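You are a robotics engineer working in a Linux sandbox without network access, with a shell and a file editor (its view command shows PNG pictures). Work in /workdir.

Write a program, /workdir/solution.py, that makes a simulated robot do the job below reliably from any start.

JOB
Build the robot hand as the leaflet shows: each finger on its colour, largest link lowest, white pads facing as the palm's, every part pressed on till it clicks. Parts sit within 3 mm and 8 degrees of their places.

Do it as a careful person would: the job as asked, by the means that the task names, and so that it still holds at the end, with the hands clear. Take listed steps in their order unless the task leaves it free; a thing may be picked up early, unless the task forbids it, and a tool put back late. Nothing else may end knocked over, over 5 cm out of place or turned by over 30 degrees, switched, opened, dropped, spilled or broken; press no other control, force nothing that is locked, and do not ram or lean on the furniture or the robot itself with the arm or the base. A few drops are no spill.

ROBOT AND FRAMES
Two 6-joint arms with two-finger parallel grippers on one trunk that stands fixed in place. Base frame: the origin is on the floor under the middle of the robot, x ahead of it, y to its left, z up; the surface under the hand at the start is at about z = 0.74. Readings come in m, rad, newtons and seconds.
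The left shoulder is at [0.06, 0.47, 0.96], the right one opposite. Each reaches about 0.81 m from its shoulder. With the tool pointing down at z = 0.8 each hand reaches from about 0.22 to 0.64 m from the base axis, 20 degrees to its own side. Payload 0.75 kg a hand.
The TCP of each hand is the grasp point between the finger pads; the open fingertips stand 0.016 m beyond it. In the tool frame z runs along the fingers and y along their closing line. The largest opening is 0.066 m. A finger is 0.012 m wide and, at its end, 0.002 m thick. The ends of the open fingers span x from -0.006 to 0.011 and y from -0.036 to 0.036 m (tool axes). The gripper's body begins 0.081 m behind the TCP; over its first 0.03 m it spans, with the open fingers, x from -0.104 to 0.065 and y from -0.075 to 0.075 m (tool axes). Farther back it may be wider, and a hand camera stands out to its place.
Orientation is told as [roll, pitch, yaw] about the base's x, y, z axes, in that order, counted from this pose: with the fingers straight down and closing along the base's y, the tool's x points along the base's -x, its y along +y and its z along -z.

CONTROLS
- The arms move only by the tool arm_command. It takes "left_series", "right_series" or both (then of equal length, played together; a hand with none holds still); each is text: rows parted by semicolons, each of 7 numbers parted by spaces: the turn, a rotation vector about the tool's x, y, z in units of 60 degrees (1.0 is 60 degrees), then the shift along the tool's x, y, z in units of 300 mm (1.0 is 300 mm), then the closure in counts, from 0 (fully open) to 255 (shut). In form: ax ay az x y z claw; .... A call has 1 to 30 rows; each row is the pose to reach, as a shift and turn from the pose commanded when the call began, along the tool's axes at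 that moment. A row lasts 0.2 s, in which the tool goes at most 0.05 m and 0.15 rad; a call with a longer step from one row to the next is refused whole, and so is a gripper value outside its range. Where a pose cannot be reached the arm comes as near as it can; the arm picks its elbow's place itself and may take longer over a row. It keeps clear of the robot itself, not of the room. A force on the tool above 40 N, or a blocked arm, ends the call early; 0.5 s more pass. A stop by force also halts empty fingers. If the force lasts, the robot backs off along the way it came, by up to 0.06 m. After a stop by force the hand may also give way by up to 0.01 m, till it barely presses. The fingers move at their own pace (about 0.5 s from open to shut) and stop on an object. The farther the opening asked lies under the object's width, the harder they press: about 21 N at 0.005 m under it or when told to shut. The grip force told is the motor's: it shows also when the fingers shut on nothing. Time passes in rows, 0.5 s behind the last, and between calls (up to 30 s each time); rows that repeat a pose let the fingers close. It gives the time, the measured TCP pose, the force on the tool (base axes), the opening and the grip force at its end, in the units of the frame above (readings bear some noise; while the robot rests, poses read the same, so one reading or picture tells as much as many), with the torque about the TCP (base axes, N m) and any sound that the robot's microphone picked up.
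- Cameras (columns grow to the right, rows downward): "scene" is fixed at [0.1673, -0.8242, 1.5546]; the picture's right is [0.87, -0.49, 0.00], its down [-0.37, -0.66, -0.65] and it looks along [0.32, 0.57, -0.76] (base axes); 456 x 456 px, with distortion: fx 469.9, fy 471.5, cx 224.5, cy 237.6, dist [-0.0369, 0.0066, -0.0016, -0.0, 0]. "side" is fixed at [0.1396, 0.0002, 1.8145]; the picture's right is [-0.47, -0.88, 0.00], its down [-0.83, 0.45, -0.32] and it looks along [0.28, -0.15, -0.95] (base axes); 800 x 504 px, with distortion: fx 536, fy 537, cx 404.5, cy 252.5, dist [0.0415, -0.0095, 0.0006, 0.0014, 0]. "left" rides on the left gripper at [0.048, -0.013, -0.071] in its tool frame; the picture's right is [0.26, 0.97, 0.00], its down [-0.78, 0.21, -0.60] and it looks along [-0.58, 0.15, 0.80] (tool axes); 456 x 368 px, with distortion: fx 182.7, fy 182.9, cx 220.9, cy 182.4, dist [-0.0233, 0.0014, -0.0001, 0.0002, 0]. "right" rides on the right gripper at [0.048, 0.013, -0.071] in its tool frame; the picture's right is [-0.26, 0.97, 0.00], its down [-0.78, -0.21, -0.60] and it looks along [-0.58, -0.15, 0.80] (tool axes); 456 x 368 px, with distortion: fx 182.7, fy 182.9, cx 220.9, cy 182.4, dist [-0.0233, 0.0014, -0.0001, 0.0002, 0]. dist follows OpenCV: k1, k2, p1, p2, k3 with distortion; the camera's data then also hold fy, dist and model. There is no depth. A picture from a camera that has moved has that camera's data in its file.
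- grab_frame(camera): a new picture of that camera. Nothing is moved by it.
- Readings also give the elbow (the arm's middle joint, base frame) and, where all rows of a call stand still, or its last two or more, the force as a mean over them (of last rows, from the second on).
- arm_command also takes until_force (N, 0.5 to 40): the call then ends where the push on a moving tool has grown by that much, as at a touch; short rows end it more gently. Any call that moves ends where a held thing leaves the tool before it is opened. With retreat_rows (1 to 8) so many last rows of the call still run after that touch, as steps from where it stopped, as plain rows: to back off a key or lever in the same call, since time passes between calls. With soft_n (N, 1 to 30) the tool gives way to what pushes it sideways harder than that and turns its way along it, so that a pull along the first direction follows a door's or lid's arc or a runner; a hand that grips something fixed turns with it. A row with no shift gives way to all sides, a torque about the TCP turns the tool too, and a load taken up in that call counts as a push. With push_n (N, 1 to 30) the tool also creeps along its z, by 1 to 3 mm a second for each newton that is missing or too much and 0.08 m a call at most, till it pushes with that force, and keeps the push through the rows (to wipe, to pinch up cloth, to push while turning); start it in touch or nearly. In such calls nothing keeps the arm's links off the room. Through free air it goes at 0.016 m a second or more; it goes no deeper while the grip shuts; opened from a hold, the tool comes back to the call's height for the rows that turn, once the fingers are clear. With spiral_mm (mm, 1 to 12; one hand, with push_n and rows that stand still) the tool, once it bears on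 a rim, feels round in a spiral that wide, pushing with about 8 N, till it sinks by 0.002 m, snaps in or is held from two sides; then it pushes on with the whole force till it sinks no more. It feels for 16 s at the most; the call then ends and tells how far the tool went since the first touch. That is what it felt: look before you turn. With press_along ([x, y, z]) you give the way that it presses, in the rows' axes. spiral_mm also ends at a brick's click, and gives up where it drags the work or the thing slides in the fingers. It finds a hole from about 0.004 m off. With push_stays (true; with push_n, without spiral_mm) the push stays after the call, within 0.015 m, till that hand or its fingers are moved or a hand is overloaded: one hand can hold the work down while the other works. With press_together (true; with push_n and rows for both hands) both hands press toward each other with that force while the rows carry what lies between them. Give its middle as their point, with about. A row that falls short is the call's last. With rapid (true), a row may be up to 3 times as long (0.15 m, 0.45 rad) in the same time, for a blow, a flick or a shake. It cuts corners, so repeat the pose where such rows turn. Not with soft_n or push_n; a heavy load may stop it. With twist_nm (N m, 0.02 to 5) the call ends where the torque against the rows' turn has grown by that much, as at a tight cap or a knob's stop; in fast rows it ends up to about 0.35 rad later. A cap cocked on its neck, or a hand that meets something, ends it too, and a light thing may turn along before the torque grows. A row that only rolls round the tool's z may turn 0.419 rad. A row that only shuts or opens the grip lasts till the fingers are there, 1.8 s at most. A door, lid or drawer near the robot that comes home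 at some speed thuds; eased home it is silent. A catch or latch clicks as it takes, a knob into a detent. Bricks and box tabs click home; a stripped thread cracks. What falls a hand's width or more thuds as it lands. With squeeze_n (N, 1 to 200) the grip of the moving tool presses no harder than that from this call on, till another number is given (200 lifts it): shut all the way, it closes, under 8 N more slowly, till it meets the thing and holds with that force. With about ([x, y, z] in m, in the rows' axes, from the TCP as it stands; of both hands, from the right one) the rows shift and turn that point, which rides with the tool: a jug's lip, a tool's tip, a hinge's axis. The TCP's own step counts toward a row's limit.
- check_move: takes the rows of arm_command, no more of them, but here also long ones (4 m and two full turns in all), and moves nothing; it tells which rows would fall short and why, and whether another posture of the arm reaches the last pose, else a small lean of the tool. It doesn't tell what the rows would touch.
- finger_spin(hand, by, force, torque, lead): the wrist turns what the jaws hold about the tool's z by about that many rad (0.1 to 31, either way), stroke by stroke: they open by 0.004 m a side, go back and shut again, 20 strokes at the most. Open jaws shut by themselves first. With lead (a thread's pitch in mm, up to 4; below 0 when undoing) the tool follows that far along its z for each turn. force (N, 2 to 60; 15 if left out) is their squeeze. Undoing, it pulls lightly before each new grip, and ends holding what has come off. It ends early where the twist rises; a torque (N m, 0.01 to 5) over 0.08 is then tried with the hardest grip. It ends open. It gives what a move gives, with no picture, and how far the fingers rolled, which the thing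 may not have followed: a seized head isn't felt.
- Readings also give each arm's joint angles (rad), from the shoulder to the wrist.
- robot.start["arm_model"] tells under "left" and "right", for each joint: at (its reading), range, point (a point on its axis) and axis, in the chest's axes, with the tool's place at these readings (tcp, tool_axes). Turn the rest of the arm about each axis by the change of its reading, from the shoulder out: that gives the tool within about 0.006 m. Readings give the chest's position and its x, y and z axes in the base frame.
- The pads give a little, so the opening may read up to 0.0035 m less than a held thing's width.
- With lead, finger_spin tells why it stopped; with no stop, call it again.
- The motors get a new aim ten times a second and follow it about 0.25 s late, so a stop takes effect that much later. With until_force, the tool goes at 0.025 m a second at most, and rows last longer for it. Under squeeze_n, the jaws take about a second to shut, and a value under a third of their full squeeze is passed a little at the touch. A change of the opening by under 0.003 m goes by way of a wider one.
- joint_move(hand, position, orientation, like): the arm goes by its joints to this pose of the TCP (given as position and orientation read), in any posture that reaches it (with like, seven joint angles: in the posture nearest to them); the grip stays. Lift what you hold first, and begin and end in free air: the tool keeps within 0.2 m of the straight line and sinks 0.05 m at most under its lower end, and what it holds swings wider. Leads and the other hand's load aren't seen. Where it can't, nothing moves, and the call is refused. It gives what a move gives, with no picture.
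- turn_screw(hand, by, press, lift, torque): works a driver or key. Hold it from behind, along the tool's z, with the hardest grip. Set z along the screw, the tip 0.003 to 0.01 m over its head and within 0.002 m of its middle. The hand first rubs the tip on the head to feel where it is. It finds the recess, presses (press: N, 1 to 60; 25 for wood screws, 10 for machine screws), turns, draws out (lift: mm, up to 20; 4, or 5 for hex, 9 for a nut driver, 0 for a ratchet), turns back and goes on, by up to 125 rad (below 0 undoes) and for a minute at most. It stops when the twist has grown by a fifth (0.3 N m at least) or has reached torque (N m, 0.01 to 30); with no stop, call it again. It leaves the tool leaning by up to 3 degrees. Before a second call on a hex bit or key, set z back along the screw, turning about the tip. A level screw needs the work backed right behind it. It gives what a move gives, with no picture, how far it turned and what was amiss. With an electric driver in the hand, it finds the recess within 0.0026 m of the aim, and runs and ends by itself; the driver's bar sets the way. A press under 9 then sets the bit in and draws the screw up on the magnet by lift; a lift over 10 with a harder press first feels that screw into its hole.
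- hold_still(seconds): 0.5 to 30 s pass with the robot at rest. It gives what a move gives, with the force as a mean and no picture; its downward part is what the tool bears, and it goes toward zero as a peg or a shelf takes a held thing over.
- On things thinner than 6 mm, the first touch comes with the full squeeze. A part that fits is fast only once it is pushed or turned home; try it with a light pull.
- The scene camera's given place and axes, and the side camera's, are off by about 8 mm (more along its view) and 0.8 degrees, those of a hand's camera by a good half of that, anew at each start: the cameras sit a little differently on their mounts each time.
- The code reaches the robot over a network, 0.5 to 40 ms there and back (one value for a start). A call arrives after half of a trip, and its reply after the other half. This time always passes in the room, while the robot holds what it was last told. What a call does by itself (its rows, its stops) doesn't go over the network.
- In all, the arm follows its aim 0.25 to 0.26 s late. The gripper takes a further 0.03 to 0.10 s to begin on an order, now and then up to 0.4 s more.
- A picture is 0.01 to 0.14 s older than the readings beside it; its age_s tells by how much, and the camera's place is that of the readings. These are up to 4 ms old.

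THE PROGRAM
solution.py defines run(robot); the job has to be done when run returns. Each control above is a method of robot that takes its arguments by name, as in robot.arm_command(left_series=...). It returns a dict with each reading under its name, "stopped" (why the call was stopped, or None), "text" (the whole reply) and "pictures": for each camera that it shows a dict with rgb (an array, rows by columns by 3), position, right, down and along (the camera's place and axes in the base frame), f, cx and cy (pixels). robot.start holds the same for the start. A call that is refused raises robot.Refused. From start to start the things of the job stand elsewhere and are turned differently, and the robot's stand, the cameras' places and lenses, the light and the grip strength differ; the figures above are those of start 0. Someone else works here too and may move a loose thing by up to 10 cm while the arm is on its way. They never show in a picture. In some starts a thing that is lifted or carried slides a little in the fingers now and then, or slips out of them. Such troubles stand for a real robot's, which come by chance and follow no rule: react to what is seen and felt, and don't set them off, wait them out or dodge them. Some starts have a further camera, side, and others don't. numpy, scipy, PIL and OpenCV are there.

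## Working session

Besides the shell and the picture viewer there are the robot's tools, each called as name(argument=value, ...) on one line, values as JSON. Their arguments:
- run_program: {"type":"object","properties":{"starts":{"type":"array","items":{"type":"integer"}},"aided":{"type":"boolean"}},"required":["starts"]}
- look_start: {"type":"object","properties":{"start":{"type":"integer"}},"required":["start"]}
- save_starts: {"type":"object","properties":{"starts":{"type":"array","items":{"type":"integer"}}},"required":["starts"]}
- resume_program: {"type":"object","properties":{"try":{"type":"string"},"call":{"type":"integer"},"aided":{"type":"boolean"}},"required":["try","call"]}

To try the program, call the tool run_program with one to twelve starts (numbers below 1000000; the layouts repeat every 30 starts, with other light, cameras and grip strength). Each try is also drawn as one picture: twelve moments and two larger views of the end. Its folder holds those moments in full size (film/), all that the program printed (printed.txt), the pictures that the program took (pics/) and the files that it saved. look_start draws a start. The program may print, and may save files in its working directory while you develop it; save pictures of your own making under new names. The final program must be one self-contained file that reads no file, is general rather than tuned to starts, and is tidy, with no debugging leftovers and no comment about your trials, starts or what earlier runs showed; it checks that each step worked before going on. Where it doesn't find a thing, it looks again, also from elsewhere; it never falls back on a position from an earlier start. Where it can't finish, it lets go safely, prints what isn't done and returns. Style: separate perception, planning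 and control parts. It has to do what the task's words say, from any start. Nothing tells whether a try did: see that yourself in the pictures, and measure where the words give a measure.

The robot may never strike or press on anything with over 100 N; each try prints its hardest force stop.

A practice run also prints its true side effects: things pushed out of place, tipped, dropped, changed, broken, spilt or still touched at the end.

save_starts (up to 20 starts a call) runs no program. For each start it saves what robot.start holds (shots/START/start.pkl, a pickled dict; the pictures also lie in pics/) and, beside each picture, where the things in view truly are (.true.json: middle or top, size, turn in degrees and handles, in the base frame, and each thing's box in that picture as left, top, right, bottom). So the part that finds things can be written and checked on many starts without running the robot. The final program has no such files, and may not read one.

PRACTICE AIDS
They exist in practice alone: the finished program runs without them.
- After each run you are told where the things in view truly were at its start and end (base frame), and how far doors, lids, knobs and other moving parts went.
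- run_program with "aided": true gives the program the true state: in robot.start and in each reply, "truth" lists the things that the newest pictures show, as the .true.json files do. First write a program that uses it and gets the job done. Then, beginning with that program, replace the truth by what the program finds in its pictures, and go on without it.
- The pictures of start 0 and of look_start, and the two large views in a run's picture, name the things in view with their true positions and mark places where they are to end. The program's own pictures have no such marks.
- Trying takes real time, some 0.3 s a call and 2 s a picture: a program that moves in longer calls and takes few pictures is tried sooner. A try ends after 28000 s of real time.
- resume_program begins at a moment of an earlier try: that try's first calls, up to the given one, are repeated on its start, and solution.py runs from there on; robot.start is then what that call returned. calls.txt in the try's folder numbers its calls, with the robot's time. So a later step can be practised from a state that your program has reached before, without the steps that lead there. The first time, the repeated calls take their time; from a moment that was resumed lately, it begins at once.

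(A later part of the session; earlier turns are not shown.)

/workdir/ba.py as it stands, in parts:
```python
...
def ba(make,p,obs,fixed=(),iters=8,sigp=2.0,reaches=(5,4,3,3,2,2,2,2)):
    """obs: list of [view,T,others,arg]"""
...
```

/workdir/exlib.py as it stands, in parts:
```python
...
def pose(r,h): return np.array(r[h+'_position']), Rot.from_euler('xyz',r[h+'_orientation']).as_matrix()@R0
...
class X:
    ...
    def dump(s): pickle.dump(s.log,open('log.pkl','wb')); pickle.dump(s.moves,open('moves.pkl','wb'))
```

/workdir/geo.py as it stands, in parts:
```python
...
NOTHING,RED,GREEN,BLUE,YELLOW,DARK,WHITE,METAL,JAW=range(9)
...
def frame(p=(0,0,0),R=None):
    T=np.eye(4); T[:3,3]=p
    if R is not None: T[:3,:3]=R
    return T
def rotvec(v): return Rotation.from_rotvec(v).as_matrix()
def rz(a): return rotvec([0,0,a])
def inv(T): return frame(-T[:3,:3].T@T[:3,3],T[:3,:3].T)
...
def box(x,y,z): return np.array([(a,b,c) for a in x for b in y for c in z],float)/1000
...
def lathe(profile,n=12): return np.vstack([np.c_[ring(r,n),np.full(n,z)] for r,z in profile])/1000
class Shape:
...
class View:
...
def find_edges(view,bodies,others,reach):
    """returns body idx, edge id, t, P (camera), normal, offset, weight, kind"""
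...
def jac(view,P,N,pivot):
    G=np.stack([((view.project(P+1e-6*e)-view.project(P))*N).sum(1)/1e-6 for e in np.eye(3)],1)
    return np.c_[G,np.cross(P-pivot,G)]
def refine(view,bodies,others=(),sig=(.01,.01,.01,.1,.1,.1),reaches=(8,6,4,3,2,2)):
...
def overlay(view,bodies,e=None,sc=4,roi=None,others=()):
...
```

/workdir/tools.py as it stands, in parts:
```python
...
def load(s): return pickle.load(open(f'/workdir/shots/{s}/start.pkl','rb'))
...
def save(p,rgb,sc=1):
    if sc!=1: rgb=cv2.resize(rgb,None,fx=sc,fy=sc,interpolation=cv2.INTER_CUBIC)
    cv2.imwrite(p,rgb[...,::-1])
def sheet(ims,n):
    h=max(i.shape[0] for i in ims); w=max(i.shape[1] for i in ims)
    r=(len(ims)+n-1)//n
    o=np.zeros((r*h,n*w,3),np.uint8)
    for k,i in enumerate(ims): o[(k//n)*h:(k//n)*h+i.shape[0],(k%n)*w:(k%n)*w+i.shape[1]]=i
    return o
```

View /workdir/v/a.png

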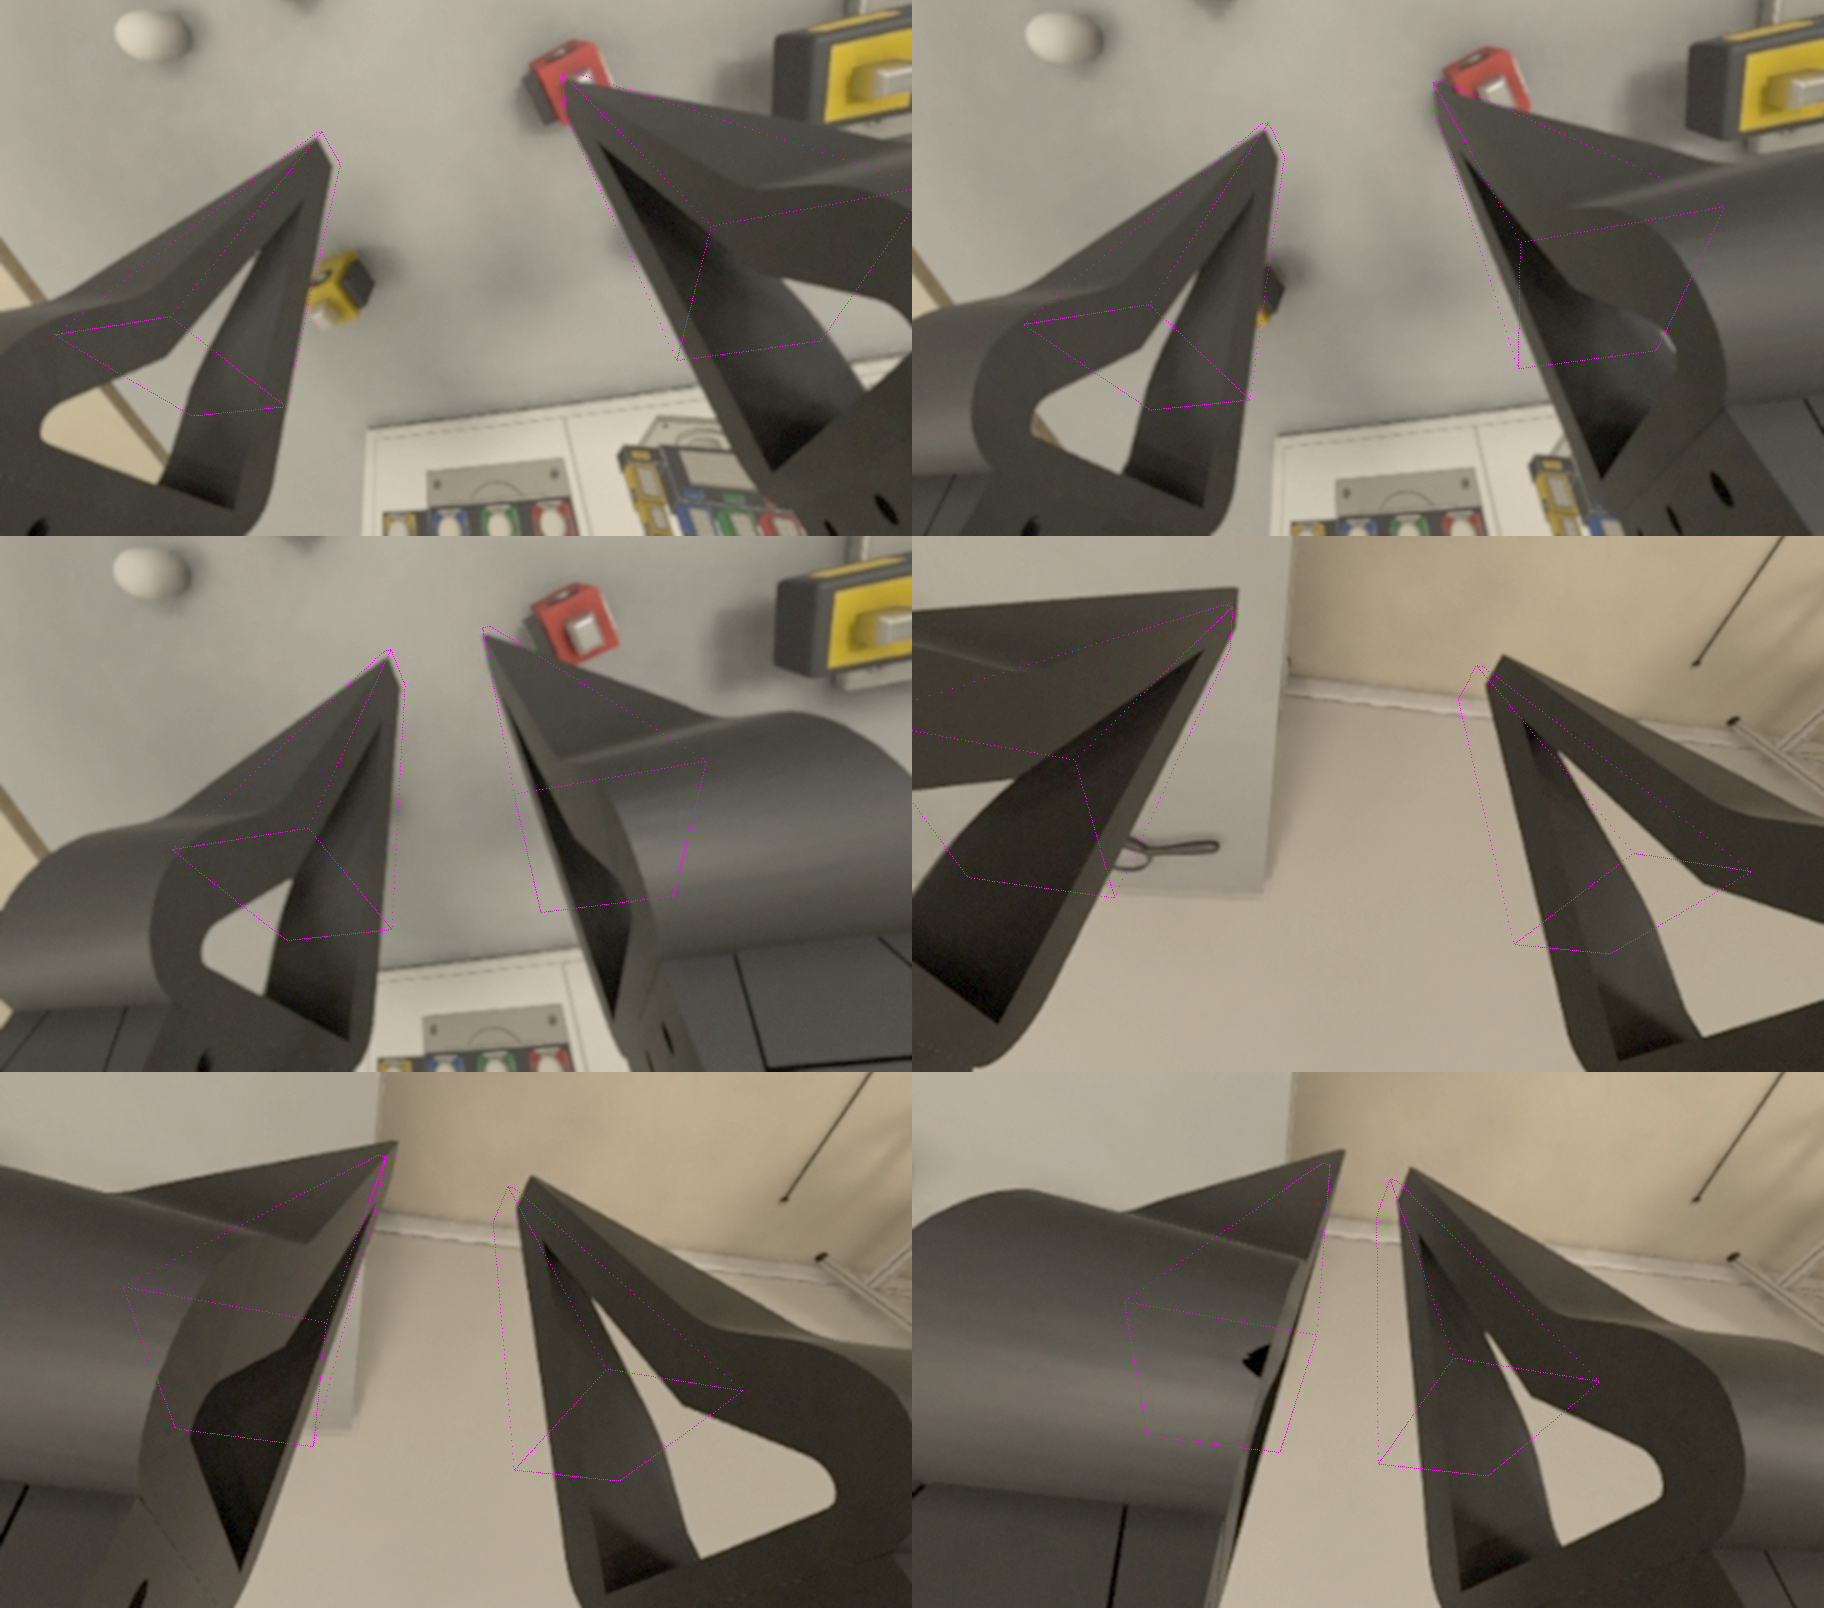

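```bash
cd /workdir; cat > t5.py <<'E'
from ba import *
from exlib import pose
L=pickle.load(open('runs/005_start0/log.pkl','rb'))
L4=pickle.load(open('runs/004_start0/log.pkl','rb'))
HE={h:frame([.048,s*.0127,-.0707],Rotation.from_matrix([[-s*.256,-.7758,-.5768],[.9667,-s*.2055,-s*.1527],[0,-.5966,.8025]]).as_matrix()) for h,s in (('left',-1),('right',1))}
def fingers(p,gap):
    S=[]
    for sg in (-1,1):
        g=gap/2+p['g']
        pts=[(x,sg*y,z) for z,xs,t in ((p['z0'],(p['a0'],p['b0']),p['t0']),(-30,(p['a1'],p['b1']),p['t1'])) for x in xs for y in (g,g+t)]
        S.append((np.array(pts)/1000,DARK))
        S.append((np.array([(x,sg*y,z) for z,xs,t in ((-27,(-14,16),20),(-45,(-18,36),30),(-70,(-22,36),30)) for x in xs for y in (g-.5,g+t)])/1000,JAW))
    return S
P=dict(g=0,z0=16,a0=-6,b0=6,t0=1.5,a1=-13,b1=13,t1=15)
obs=[]
for h,pic,gap in [(h,load(s)['pictures'][h],load(s)[h+'_finger_gap']) for s in range(30) for h in HE]+[(l['cam'],l['pic'],l['read'][l['cam']+'_finger_gap']) for l in L[:4]+L4[2:5]]:
    v=View(pic); s=Shape(fingers(P,round(gap*1000,1))); best=None
    for d in ((0,0,0),(4,0,0),(-4,0,0),(0,4,0),(0,-4,0)):
        T=inv(HE[h])@frame(np.array(d)/1000)
        M,e=refine(v,[(s,T)],sig=(.005,.005,.005,.008,.008,.008),reaches=(12,12,8,6,4,3)); sc=(e['wt']*(np.abs(e['res'])<1)*e['g']).sum()
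        if best is None or sc>best[0]: best=sc,M@T
    obs.append([v,best[1],[],round(gap*1000,1),h])
for it in range(4):
    # shape with tight rotation prior
    keys=[k for k in P if k not in('z0','a0')]; H=np.eye(len(keys))/4; b=np.zeros(len(keys)); offs=[]
    for o in obs:
        v,T,_,gap,h=o; s=Shape(fingers(P,gap)); dP=np.array([np.vstack([q for q,_ in fingers({**P,k:P[k]+.01},gap)])-s.points for k in keys])/.01
        T=refine(v,[(s,T)],sig=(.005,.005,.005,.002,.002,.002),reaches=(4,3))[0]@T; o[1]=T
        e=find_edges(v,[(s,T)],[],3); J=jac(v,e['P'],e['N'],np.zeros(3)); vid=np.array(s.vid)[e['ids']]
        d=dP[:,vid[:,0]]*(1-e['t'])[:,None]+dP[:,vid[:,1]]*e['t'][:,None]; Js=np.einsum('kni,ni->nk',d@T[:3,:3].T,J[:,:3])
        w=e['wt']/(1+(e['off']/.7)**2); A=J.T@(J*w[:,None])+np.diag([1,1,1,1e4,1e4,1e4]); B=J.T@(Js*w[:,None])
        H+=Js.T@(Js*w[:,None])-B.T@np.linalg.solve(A,B); b+=Js.T@(w*e['off'])-B.T@np.linalg.solve(A,J.T@(w*e['off']))
        E=HE[h]@T; offs.append([*(1000*E[:3,3]),*np.degrees(Rotation.from_matrix(E[:3,:3]).as_rotvec()),np.median(np.abs(e['off']))])
    for k,x in zip(keys,np.linalg.solve(H,b)): P[k]+=x
    offs=np.array(offs); print({k:round(float(x),2) for k,x in P.items()}); print(offs[:60].mean(0).round(2),offs[:60].std(0).round(2))
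print(offs[[0,1,60,61,62,63,64,65,66]].round(2)); print(np.abs(offs[:60]).max(0))
pickle.dump((P,HE,obs[1][1]),open('fing.pkl','wb'))
ims=[]
for i in (0,1,4,9,62,66):
    v,T,_,gap,h=obs[i]; v.rgb=(255*(v.rgb/255.)**.6*.8).astype(np.uint8); ims.append(overlay(v,[(Shape(fingers(P,gap)),T)],None,1.5 and 1)[100:])
save('v/a.png',sheet(ims,3))
E
python3 t5.py
```

```text
{'g': 0.94, 'z0': 16.0, 'a0': -6.0, 'b0': 5.0, 't0': 0.96, 'a1': -13.66, 'b1': 16.69, 't1': 11.22}
[ 3.49  0.01 -0.21  0.01 -0.01 -0.01  0.75] [3.37 2.87 4.   0.24 0.03 0.07 0.21]
{'g': 2.17, 'z0': 16.0, 'a0': -6.0, 'b0': 5.0, 't0': 0.66, 'a1': -13.89, 'b1': 16.82, 't1': 12.14}
[ 2.47 -0.02  1.69  0.01 -0.02 -0.    0.37] [3.47 2.85 4.53 0.26 0.03 0.08 0.1 ]
{'g': 2.47, 'z0': 16.0, 'a0': -6.0, 'b0': 4.96, 't0': 0.58, 'a1': -14.03, 'b1': 16.66, 't1': 12.84}
[ 0.94 -0.04  4.82  0.01 -0.02  0.    0.31] [3.66 2.86 4.91 0.27 0.03 0.09 0.1 ]
{'g': 2.55, 'z0': 16.0, 'a0': -6.0, 'b0': 4.93, 't0': 0.58, 'a1': -14.09, 'b1': 16.58, 't1': 13.12}
[ 0.49 -0.05  5.9   0.01 -0.01  0.01  0.29] [3.74 2.91 5.03 0.29 0.04 0.1  0.1 ]
[[ 6.26  2.94  0.67 -0.42 -0.01  0.08  0.26]
 [-2.51 -1.77  3.55  0.28 -0.01 -0.04  0.16]
 [-2.42 -1.68  3.36  0.3  -0.05 -0.04  0.23]
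 [-2.92 -1.58  4.37  0.24  0.01  0.01  0.25]
 [-2.93 -1.4   4.49  0.18  0.   -0.02  0.18]
 [-4.33 -1.96  7.06 -0.05 -0.02  0.11  0.14]
 [ 6.27  2.95  0.63 -0.41 -0.01  0.08  0.24]
 [ 5.91  2.87  1.48 -0.23  0.08  0.07  0.21]
 [ 4.49  3.63  4.99 -0.1   0.04 -0.01  0.11]]
[ 8.64239865  8.37638068 18.81191938  0.54944501  0.15578139  0.279654
  0.52938167]
```

View /workdir/v/a.png

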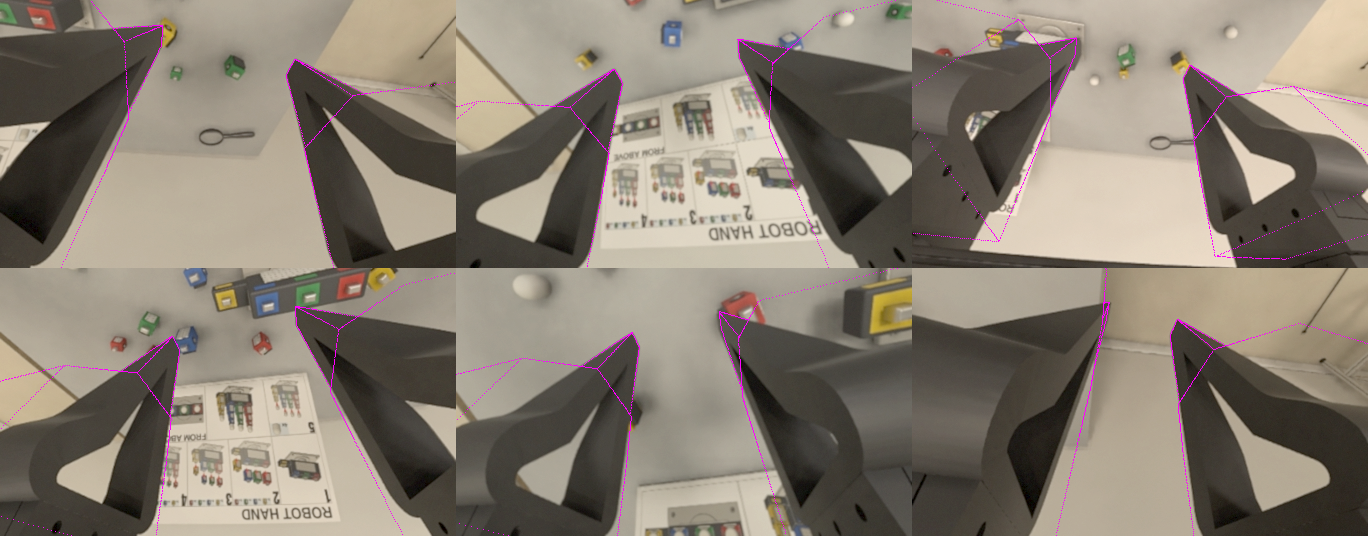

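```bash
cd /workdir; cat > t6.py <<'E'
from ba import *
from exlib import pose
L=pickle.load(open('runs/005_start0/log.pkl','rb'))
L4=pickle.load(open('runs/004_start0/log.pkl','rb'))
_,HE,_=pickle.load(open('fing.pkl','rb'))
def fingers(p,gap):
    S=[]
    for sg in (-1,1):
        pts=[(x,sg*y,z) for z,xs,g,t in ((p['z0'],(p['a0'],p['b0']),p['g0'],p['t0']),(-30,(p['a1'],p['b1']),p['g1'],p['t1'])) for x in xs for y in (gap/2+g,gap/2+g+t)]
        S.append((np.array(pts)/1000,DARK))
        S.append((np.array([(x,sg*y,z) for z,xs,g,t in ((-29,(-13,16),p['g1'],14),(-50,(-17,28),p['g1']+1,26),(-70,(-21,28),p['g1']+2,26)) for x in xs for y in (gap/2+g,gap/2+g+t)])/1000,JAW))
    return S
P=dict(g0=0,g1=1,z0=16,a0=-6,b0=5,t0=.6,a1=-14,b1=16,t1=13)
groups=[]
for h,items in [(h,[(load(s)['pictures'][h],load(s)[h+'_finger_gap'])]) for s in range(30) for h in HE]+[(ls[0]['cam'],[(l['pic'],l['read'][l['cam']+'_finger_gap']) for l in ls]) for ls in (L[:6],L4[2:6])]:
    vs=[(View(p),round(g*1000,1)) for p,g in items]; v,gap=vs[0]; s=Shape(fingers(P,gap)); best=None
    for d in ((0,0,0),(4,0,0),(-4,0,0),(0,4,0),(0,-4,0)):
        T=inv(HE[h])@frame(np.array(d)/1000)
        M,e=refine(v,[(s,T)],sig=(.005,.005,.005,.002,.002,.002),reaches=(12,12,8,6,4,3)); sc=(e['wt']*(np.abs(e['res'])<1)*e['g']).sum()
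        if best is None or sc>best[0]: best=sc,M@T
    groups.append([vs,best[1],h])
for it,reach in enumerate((6,5,4,3,3,2,2,2)):
    keys=list(P); n=len(keys); N=n+6*len(groups); H=np.eye(N)*1e-2; b=np.zeros(N); offs=[]
    for gi,(vs,T,h) in enumerate(groups):
        idx=np.r_[:n,n+6*gi:n+6*gi+6]; E=HE[h]@T; x=np.r_[T[:3,3]-inv(HE[h])[:3,3],Rotation.from_matrix(T[:3,:3]@HE[h][:3,:3]).as_rotvec()]; rs=[]
        for v,gap in vs:
            s=Shape(fingers(P,gap)); dP=np.array([np.vstack([q for q,_ in fingers({**P,k:P[k]+.01},gap)])-s.points for k in keys])/.01
            e=find_edges(v,[(s,T)],[],reach); J=jac(v,e['P'],e['N'],T[:3,3]); vid=np.array(s.vid)[e['ids']]
            d=dP[:,vid[:,0]]*(1-e['t'])[:,None]+dP[:,vid[:,1]]*e['t'][:,None]; J=np.c_[np.einsum('kni,ni->nk',d@T[:3,:3].T,J[:,:3]),J]
            w=e['wt']/(1+(e['off']/(reach/4))**2)*(10 if len(vs)>1 else 1)
            H[np.ix_(idx,idx)]+=J.T@(J*w[:,None]); b[idx]+=J.T@(w*e['off']); rs.append(np.median(np.abs(e['off'])))
        pr=1/np.array([.003]*3+[.005]*3)**2; H[idx[n:],idx[n:]]+=pr; b[idx[n:]]-=pr*x
        offs.append([*(1000*E[:3,3]),*np.degrees(Rotation.from_matrix(E[:3,:3]).as_rotvec()),np.mean(rs)])
    d=np.linalg.solve(H,b)
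    for k,x in zip(keys,d): P[k]+=x
    for gi,g in enumerate(groups):
        x=d[n+6*gi:n+6*gi+6]; g[1]=frame(g[1][:3,3]+x[:3],rotvec(x[3:])@g[1][:3,:3])
offs=np.array(offs); print({k:round(float(x),2) for k,x in P.items()}); print(offs[:60].mean(0).round(2),offs[:60].std(0).round(2))
print(offs[[0,1,60,61]].round(2)); print(np.abs(offs[:60]).max(0))
pickle.dump((P,HE,{'left':groups[61][1],'right':groups[60][1]}),open('fing.pkl','wb'))
ims=[]
for i,j in ((60,0),(60,2),(60,4),(61,0),(61,2),(61,3)):
    vs,T,h=groups[i]; v,gap=vs[j]; v.rgb=(255*(v.rgb/255.)**.6*.8).astype(np.uint8); ims.append(overlay(v,[(Shape(fingers(P,gap)),T)],None,1)[100:])
save('v/a.png',sheet(ims,3))
E
python3 t6.py
```

```text
{'g0': -0.08, 'g1': 4.46, 'z0': 16.51, 'a0': -1.81, 'b0': 7.96, 't0': 1.72, 'a1': -18.46, 'b1': 17.16, 't1': 17.64}
[-0.04  0.02 -0.38  0.   -0.    0.05  0.09] [3.61 2.88 4.63 0.17 0.16 0.27 0.02]
[[ 5.7   2.32 -5.74  0.14 -0.02 -0.01  0.08]
 [-2.75 -0.93 -3.62 -0.06  0.16  0.24  0.08]
 [-2.97 -0.89 -3.16  0.19  0.16  0.42  0.14]
 [ 5.7   2.33 -5.83  0.24 -0.08  0.04  0.07]]
[ 8.00985072  8.44127227 11.18753331  0.50703011  0.39643746  0.64539388
  0.16523166]
```

View /workdir/v/a.png

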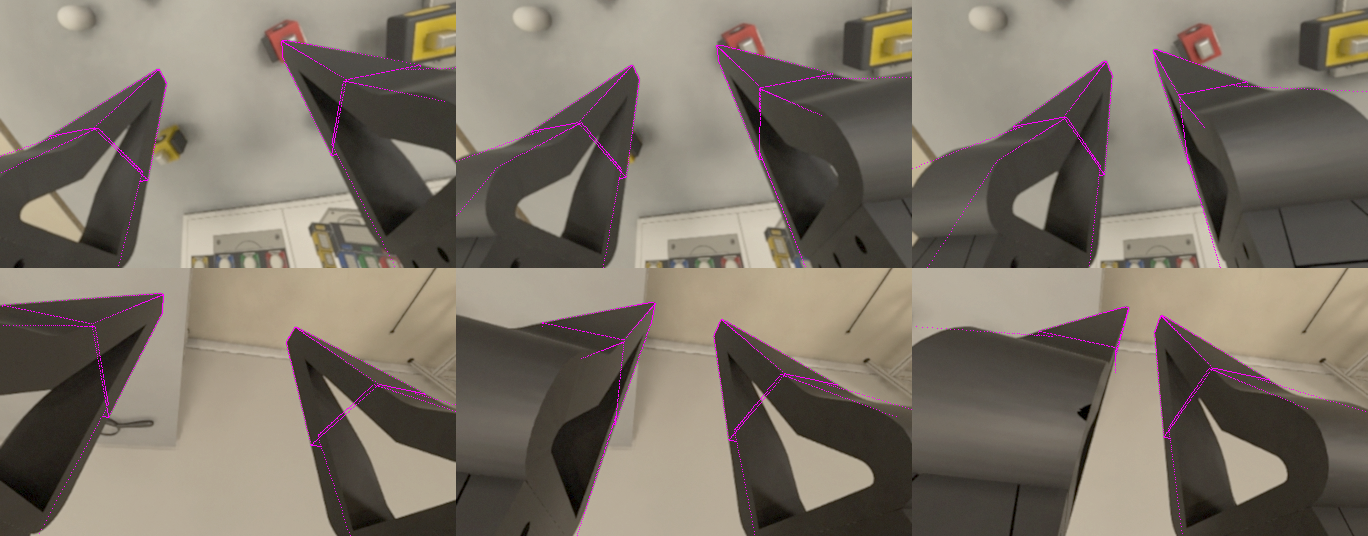

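```bash
cd /workdir; cat >> geo.py <<'E'
def jaw_solids(gap,stuff=JAW):
    S=[]
    cuts=((16.5,(-1.8,8),0,1.7),(-30,(-18.5,17.2),4.5,22.1)),((-29,(-19,17.5),4,23),(-50,(-26,31),6,36),(-70,(-33,31),8,36))
    for sg in (-1,1):
        for cut,m in zip(cuts,(stuff,JAW)):
            S.append((np.array([(x,sg*(gap*500+y),z) for z,xs,*ys in cut for x in xs for y in ys])/1000,m))
    return S
G={'knuckle':dict(w=35,d=30,h=46,pw=24,pt=2,p0=6,p1=40,mt=7,mw=28.5,m0=11,m1=43,dr=9.3,dz=33),
   'long link':dict(w=28,d=25,h=36,pw=17,pt=2,p0=7,p1=30,mt=7,mw=21.5,m0=11,m1=33,dr=7.7,dz=25),
   'short link':dict(w=24,d=22,h=25,pw=13,pt=2,p0=6,p1=19,dr=6.8,dz=14.5)}
def palm_solids(p,arg=None):
    d=p['d']/2; S=[(box((-p['w']/2,p['w']/2),(-d,d),(p['z0'],p['h'])),DARK),(box((p['w']/2-1,p['tx']),(-p['td']/2,p['td']/2),(p['tz0'],p['th'])),DARK),
       (box((-p['pw']/2,p['pw']/2),(-d-p['pt'],-d+1),(p['p0'],p['p1'])),WHITE),(box((-60,60),(-45,45),(0,4)),METAL),(lathe([(28,3),(28,p['z0']+1)],8),METAL)]
    for col,x,z,dd in ((RED,-p['pitch'],p['h'],d),(GREEN,0,p['h'],d),(BLUE,p['pitch'],p['h'],d),(YELLOW,p['ty'],p['th'],p['td']/2)):
        S.append((box((x-p['cw']/2,x+p['cw']/2),(-p['cd']/2,p['cd']/2),(z-1,z+.2)),col))
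        S.append((box((x-p['sw']/2,x+p['sw']/2),(-dd-.2,-dd+1),(z-p['s0'],z-p['s1'])),col))
        S.append((box((x-7,x+7),(-4.5,4.5),(z-1,z+11)),METAL))
    return S
PALM=dict(w=146,d=38,z0=35,h=97,tx=128,td=38,tz0=35,th=52,pw=104,pt=2,p0=42,p1=78,pitch=53,ty=108,cw=29,cd=29,sw=26,s0=12,s1=4)
def tip_solids(p,arg=None):
    r,h=p['r'],p['h']; c=p['c']
    return [(lathe([(r,0)]+[(r*np.cos(a),h-c+c*np.sin(a)) for a in np.radians([0,22,45,66,84])],16),WHITE)]
E
cat > t7.py <<'E'
from ba import *
from exlib import pose
L=pickle.load(open('runs/005_start0/log.pkl','rb'))
_,HE,TJ=pickle.load(open('fing.pkl','rb'))
obs=[]; s=Shape(palm_solids(PALM)); W=frame([.4254,-.1536,.74],rz(-np.pi/2))
for l in L[19:]:
    v=View(l['pic']); jaws=[(Shape(jaw_solids(.0654)),TJ['right'])]
    T=TJ['right']@inv(frame(*pose(l['read'],'right')))@W
    T=refine(v,[(s,T)],jaws,reaches=(16,16,12,8,6,4))[0]@T
    obs.append([v,T,jaws,None])
p=ba(palm_solids,PALM,obs,fixed=('pitch',),reaches=(8,6,5,4,3,2,2,2))
s=Shape(palm_solids(p))
for l,o in zip(L[19:],obs):
    E=inv(frame(*pose(l['read'],'right')))@W@inv(o[1])@TJ['right']; Wm=frame(*pose(l['read'],'right'))@inv(TJ['right'])@o[1]
    Tt=W@inv(o[1])@TJ['right']; Tr=frame(*pose(l['read'],'right'))
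    print(np.round(l['read']['right_position'],2),np.degrees(l['read']['right_orientation']).round(0),'true-read',np.round(1000*(Tt[:3,3]-Tr[:3,3]),1),np.degrees(Rotation.from_matrix(Tt[:3,:3]@Tr[:3,:3].T).as_rotvec()).round(1),'tool',np.degrees(Rotation.from_matrix(E[:3,:3]).as_rotvec()).round(1))
save('v/a.png',sheet([overlay(obs[i][0],[(s,obs[i][1])],None,2,others=obs[i][2])[:520] for i in (0,2,5,13,15,24)],2))
E
python3 t7.py
```

```text
{'w': (146.95, 0.14), 'd': (40.49, 0.08), 'z0': (31.74, 0.87), 'h': (99.57, 0.84), 'tx': (128.86, 0.16), 'td': (36.79, 0.11), 'tz0': (35.54, 0.86), 'th': (56.28, 0.84), 'pw': (102.21, 0.27), 'pt': (2.61, 0.12), 'p0': (38.82, 1.1), 'p1': (77.57, 0.89), 'ty': (109.76, 0.12), 'cw': (28.93, 0.04), 'cd': (28.95, 0.04), 'sw': (26.93, 0.19), 's0': (15.79, 0.12), 's1': (5.8, 0.11)} res 0.171 0.23
[ 0.43 -0.25  0.88] [-1.  1. -0.] true-read [-0.4  1.5  7.9] [-1.9  0.7 -0.7] tool [1.9 0.7 0.7]
[ 0.38 -0.25  0.89] [-1.  0. -0.] true-read [0.7 1.  8. ] [-1.8  1.3 -0.4] tool [1.8 1.3 0.4]
[ 0.37 -0.25  0.86] [ -1. -19.   0.] true-read [2.3 0.3 5.7] [-1.7  0.2 -0.7] tool [1.8 0.2 0.2]
[ 0.43 -0.19  0.89] [-0. -0. -0.] true-read [0.3 2.3 8.7] [-2.   0.5 -0.8] tool [2.  0.5 0.7]
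[ 0.38 -0.19  0.89] [-1.  1. -0.] true-read [0.9 1.5 8.6] [-2.   0.9 -0.6] tool [1.9 0.9 0.6]
[ 0.37 -0.19  0.86] [ -1. -20.   0.] true-read [2.2 1.3 6.7] [-1.9  0.2 -0.9] tool [2.1 0.2 0.3]
[ 0.43 -0.13  0.89] [-0. -0.  0.] true-read [0.6 3.1 9.1] [-2.3  0.3 -0.8] tool [2.3 0.3 0.8]
[ 0.38 -0.13  0.88] [-1.  0.  0.] true-read [1.1 2.8 8.3] [-2.4  0.4 -0.9] tool [2.4 0.5 0.9]
[ 0.37 -0.13  0.85] [ -1. -20.   0.] true-read [2.8 2.7 6.8] [-2.  -0.3 -1.4] tool [ 2.4 -0.3  0.6]
[ 0.43 -0.07  0.89] [-1. -0. -0.] true-read [1.1 3.9 7.8] [-2.9 -0.1 -1.1] tool [ 2.9 -0.1  1.1]
[ 0.38 -0.07  0.88] [-1.  0.  0.] true-read [2.8 3.4 6.6] [-2.8  0.4 -1.2] tool [2.8 0.5 1.2]
[ 0.37 -0.07  0.85] [ -1. -20.   0.] true-read [4.6 3.1 6.1] [-2.  -0.6 -1.9] tool [ 2.5 -0.6  1.1]
[ 0.43 -0.16  0.9 ] [-0.  1. 45.] true-read [0.7 0.9 9.4] [-1.9  0.7 -0.9] tool [0.9 1.8 0.9]
[ 0.43 -0.16  0.9 ] [ 1.  1. 90.] true-read [ 2.7 -0.   9.2] [-1.7  1.6 -0.8] tool [-1.7  1.7  0.8]
[ 0.43 -0.16  0.9 ] [  1.   0. 135.] true-read [3.9 0.2 9.1] [-1.7  1.8 -0.7] tool [-2.5 -0.1  0.7]
[ 0.43 -0.16  0.9 ] [  1.  -0. 170.] true-read [4.5 1.1 9.2] [-2.1  1.8 -0.8] tool [-2.3 -1.4  0.8]
[ 0.43 -0.16  0.9 ] [ 1.  1. 90.] true-read [ 2.6 -0.   9.3] [-1.7  1.6 -0.8] tool [-1.6  1.7  0.8]
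[ 0.43 -0.16  0.9 ] [-1.  1.  0.] true-read [0.4 2.5 9.2] [-2.3  0.5 -0.9] tool [2.3 0.5 0.9]
[ 0.43 -0.16  0.9 ] [ -1.  -0. -45.] true-read [1.5 3.1 9.4] [-2.2  0.8 -0.7] tool [ 2.1 -1.   0.7]
[ 0.43 -0.16  0.9 ] [ -0.  -1. -90.] true-read [3.3 3.4 9.5] [-2.2  1.5 -0.8] tool [ 1.5 -2.2  0.8]
[ 0.43 -0.16  0.9 ] [   0.   -1. -130.] true-read [4.8 2.8 9.3] [-2.2  1.8 -0.9] tool [-0.  -2.9  0.9]
[ 0.43 -0.16  0.91] [-1.  0. -0.] true-read [0.4 2.6 9.1] [-2.4  0.5 -0.9] tool [2.4 0.5 0.9]
[ 0.43 -0.27  0.86] [-1.  1. -0.] true-read [-0.   1.5  7.2] [-1.6  0.7 -0.5] tool [1.5 0.7 0.5]
[ 0.43 -0.27  0.86] [ 0.  1. 60.] true-read [-0.1  0.4  7.2] [-1.5  0.8 -1. ] tool [0.  1.7 1. ]
[ 0.43 -0.27  0.86] [ 1.  0. 90.] true-read [ 1.2 -0.1  7.4] [-1.5  1.6 -0.6] tool [-1.6  1.5  0.6]
[ 0.43 -0.27  0.86] [  1.  -0. 130.] true-read [2.6 0.  7.5] [-1.5  2.1 -0.4] tool [-2.6 -0.2  0.4]
[ 0.43 -0.27  0.86] [-0.  1.  0.] true-read [-0.2  1.4  7.4] [-1.6  0.9 -0.5] tool [1.6 0.9 0.5]
[ 0.43 -0.22  0.89] [ 0. -0.  0.] true-read [-0.1  1.9  8.3] [-2.   0.7 -0.7] tool [2.  0.7 0.7]
[ 0.43 -0.22  0.89] [-0. -0. 60.] true-read [0.3 0.2 8.4] [-1.7  0.8 -1. ] tool [0.1 1.9 1. ]
[ 0.43 -0.22  0.89] [-0. -0. 90.] true-read [ 1.4 -0.2  8.2] [-1.6  1.3 -0.7] tool [-1.3  1.6  0.7]
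[ 0.43 -0.22  0.89] [ -0.   0. 130.] true-read [ 3.1 -0.1  8.4] [-1.6  1.9 -0.6] tool [-2.5 -0.   0.6]
[ 0.43 -0.22  0.89] [ 0. -0.  0.] true-read [-0.1  1.8  8.4] [-1.9  0.6 -0.7] tool [1.9 0.6 0.7]
```

View /workdir/v/a.png

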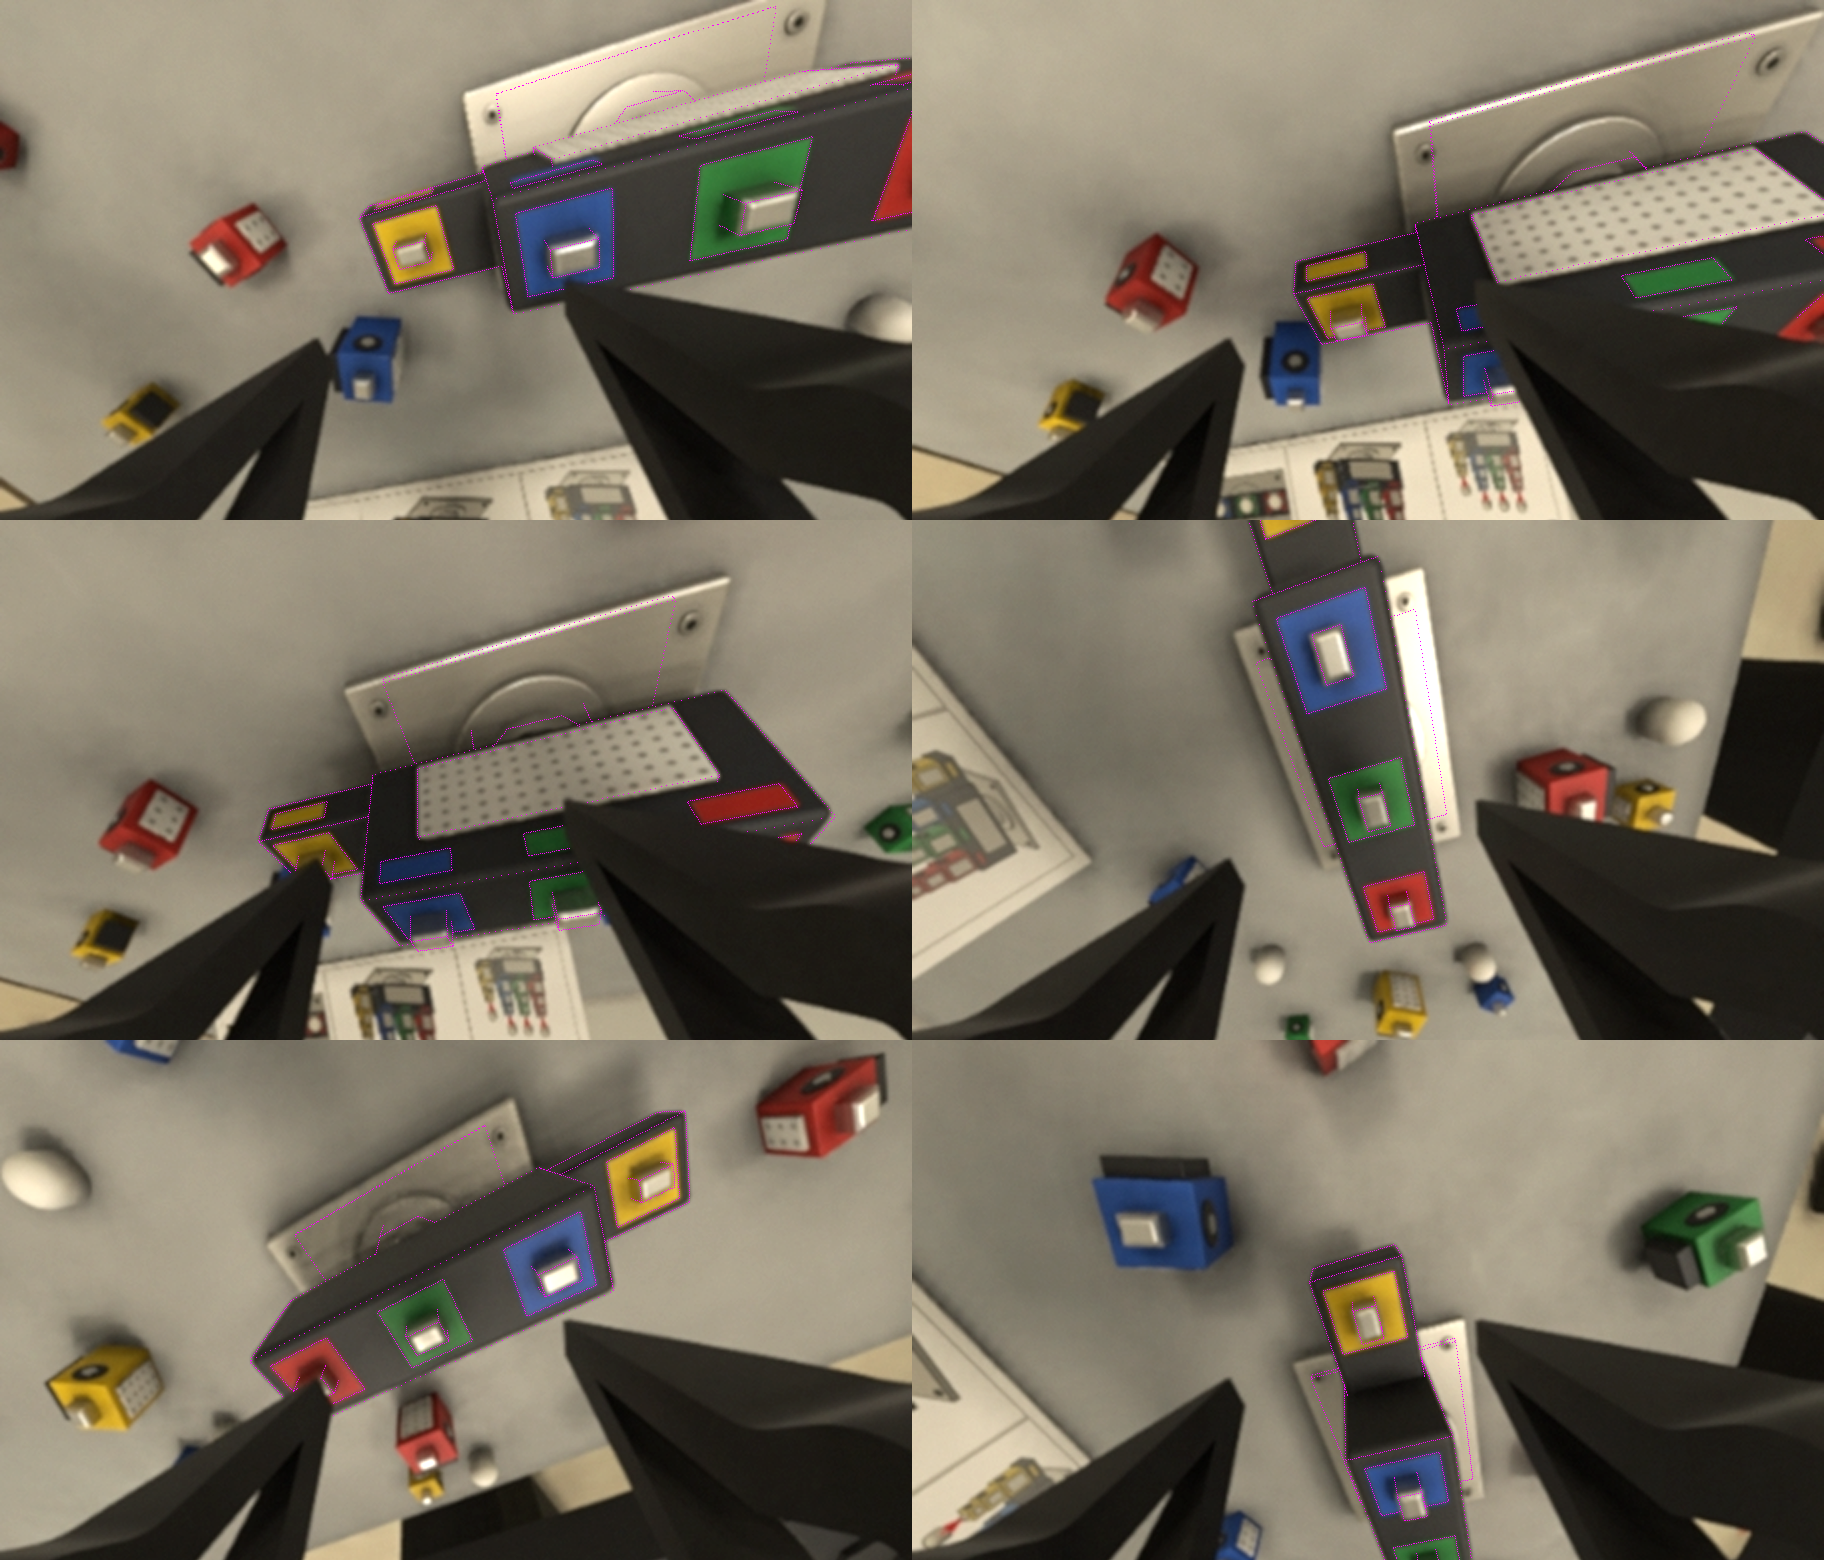

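```bash
cd /workdir; cat > kin.py <<'E'
import numpy as np
from geo import *
def ry(a): return rotvec([0,a,0])
UP,FORE,HAND,BEND=np.hypot(.3,.06),.3,.2,np.arctan2(.06,.3)
def fk(h,q):
    s=1 if h=='right' else -1
    q1,q2,_,q4,q5,q6,q7=q
    R1=rz(s*q1); p=np.array([.06,-s*.47,.96])+R1@ry(q2+BEND)@[0,0,UP]+R1@ry(q2+q4)@[0,0,FORE]
    R=R1@ry(q2+q4)@rz(s*q5)@ry(q6)@rz(s*q7)
    return frame(p+HAND*R[:,2],R)
def ik(h,T):
    s=1 if h=='right' else -1
    w=T[:3,3]-HAND*T[:3,2]-[.06,-s*.47,.96]; q1=np.arctan2(w[1],w[0]); d=np.linalg.norm(w); a=np.arccos(w[2]/d)
    q2=a-np.arccos((UP**2+d*d-FORE**2)/(2*UP*d))-BEND; f=a+np.arccos((FORE**2+d*d-UP**2)/(2*FORE*d))
    M=(rz(q1)@ry(f)).T@T[:3,:3]
    return np.array([s*q1,q2,0,f-q2,s*np.arctan2(M[1,2],M[0,2]),np.arccos(M[2,2]),s*np.arctan2(M[2,1],-M[2,0])])
E
cat > t8.py <<'E'
from kin import *; from tools import *; from exlib import pose
np.set_printoptions(linewidth=200,suppress=True)
M=pickle.load(open('runs/005_start0/moves.pkl','rb'))
prev=None
for h,p,R,hold,r in M[1:42]:
    q=np.array(r[h+'_joint angles']); T=frame(*pose(r,h)); qc=ik(h,frame(p,R)); qm=ik(h,T)
    if prev is not None: print(np.round(1000*(fk(h,q)[:3,3]-T[:3,3]),1),'dq',np.round(1000*(qc-prev)[[0,1,3,4,5,6]]).astype(int),'err',np.round(1000*(qm-qc)[[0,1,3,4,5,6]]).astype(int), hold)
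    prev=qc
E
python3 t8.py
```

```text
[ 0.3 -0.  -0.3] dq [0 0 0 0 0 0] err [ 7 -8 -7  8  2 -4] 4
[-0.1 -0.1 -0.3] dq [0 0 0 0 0 0] err [ 6 -4 -7  7  5 -1] 4
[ 0.3 -0.1 -0.3] dq [0 0 0 0 0 0] err [ 6 -4 -6  7  4 -3] 4
[ 0.3  0.4 -0.2] dq [0 0 0 0 0 0] err [ 5 -4 -6  8  3 -4] 4
[ 0.4  0.3 -0. ] dq [0 0 0 0 0 0] err [ 5 -3 -6  9  4 -3] 4
[0.4 0.3 0.1] dq [0 0 0 0 0 0] err [ 6 -4 -5  8  2 -4] 4
[ 0.5 -0.   0.2] dq [0 0 0 0 0 0] err [ 4 -2 -7  9  4 -4] 4
[ 0.6 -0.2  0.2] dq [-458 -400  331  -35 -190 -441] err [ -4  13 -11  15   9 -15] 1
[ 0.3  0.2 -0.2] dq [   0  257  112    0 -369    0] err [  2   0 -10  22   1 -19] 1
[ 0.2 -0.1 -0.3] dq [   0    0    0    0    0 -785] err [  3   2  -7  21  -1 -10] 1
[ 0.5 -0.3 -0.2] dq [   0    0    0    0    0 -785] err [ 4  1 -6 20  1 -8] 1
[-0.2 -0.2 -0.4] dq [-203  100 -105  400  229 -501] err [  5  -5  11  21  -6 -16] 1
[ 0.4 -0.2 -0.2] dq [ 203 -100  105 -400 -229  501] err [  2  13  -6  26   4 -18] 1
[-0.2  0.1 -0.2] dq [   0    0    0    0    0 1571] err [  3  12  -4  28   0 -32] 1
[ 0.   0.2 -0.3] dq [  0   0   0   0   0 785] err [  4  11  -3  26   1 -26] 1
[ 0.   0.3 -0.4] dq [  0   0   0   0   0 785] err [  4  10  -3  26   0 -30] 1
[ 0.8 -0.  -0.6] dq [ 235    7   60 -626   -6  761] err [  1  -1  -7  24 -10 -17] 1
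[ 0.7 -0.2 -0.2] dq [-235   -7  -60  626    6 -761] err [  3   3   7  25  -3 -17] 1
[ 0.  -0.1 -0.5] dq [    0     0     0     0     0 -1571] err [ 4  3  3 18  0  1] 1
[ 0.1 -0.4 -0.1] dq [   0 -340 -209    0  549    0] err [  1   9  13  16  -7 -10] 1
[-0.   0.6 -0.4] dq [1071  530 -704    0  174 1071] err [ 6 -7  7 -5 -5  7] 1
[-0.1  0.6 -0.5] dq [-203  -28  256    0 -228 -203] err [ 6 16 -1 -3 -3 13] 1
[ 0.3  0.4 -0.3] dq [  66 -122  188    0  -66   66] err [  0  16 -12  -5   5   5] 1
[ 0.5  0.2 -0. ] dq [ 136  -86  299 -409 -437  445] err [ -7  15 -14   9  12 -15] 1
[ 0.2 -0.  -0.7] dq [-136   86 -299  409  437 -445] err [ 2 -8  5 -5  0  7] 1
[ 0.   0.6 -0.6] dq [  46  224 -355    0  131   46] err [-3 -9  7 -5  2  1] 1
[ 0.4  0.5 -0.5] dq [  71 -117  191    0  -74   71] err [ 0 17 -8 -6  8  5] 1
[-0.   0.8 -0.1] dq [ 140  -79  292 -409 -403  428] err [ -5  18 -12  -4   8  -2] 1
[ 0.2  0.4 -0.4] dq [-140   79 -292  409  403 -428] err [ 4 -8  7 -9 -1  8] 1
[ 0.2  0.2 -0.2] dq [  24  245 -409    0  164   24] err [ 0 -4  3 -6  3  2] 1
[ 0.3  0.6 -0.1] dq [  73 -119  203    0  -85   73] err [ 2 23 -9 -9  5  1] 1
[ 0.5  0.6 -0. ] dq [ 137  -80  294 -395 -381  387] err [ 0 18 -6 -6  6  4] 1
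[ 0.1  0.4 -0.6] dq [-137   80 -294  395  381 -387] err [  4  -9   6 -12   2  11] 1
[-0.1  0.6 -0.2] dq [   9  287 -505    0  219    9] err [ -6   6 -15 -10  13  -1] 1
[ 0.2  0.5 -0.6] dq [  72 -133  240    0 -107   72] err [  1  33 -22 -11  14   4] 1
[0.2 0.7 0.2] dq [ 131  -93  315 -374 -373  334] err [ -2  26  -7 -12   7  11] 1
[ 0.6  0.1 -0.5] dq [-131   93 -315  374  373 -334] err [  1  -7  11  -7 -10   4] 1
[ 0.4 -0.1 -0.8] dq [-199 -125  146    0  -21 -984] err [ 0 21 -6 -6  4  5] 1
[ 0.4 -0.4 -0.7] dq [   0    0    0    0    0 -785] err [ 0 21 -7 -6  4  9] 1
[ 0.1  0.5 -0.3] dq [   0    0    0    0    0 -785] err [ 0 19 -3 -5 -2 10] 1
```

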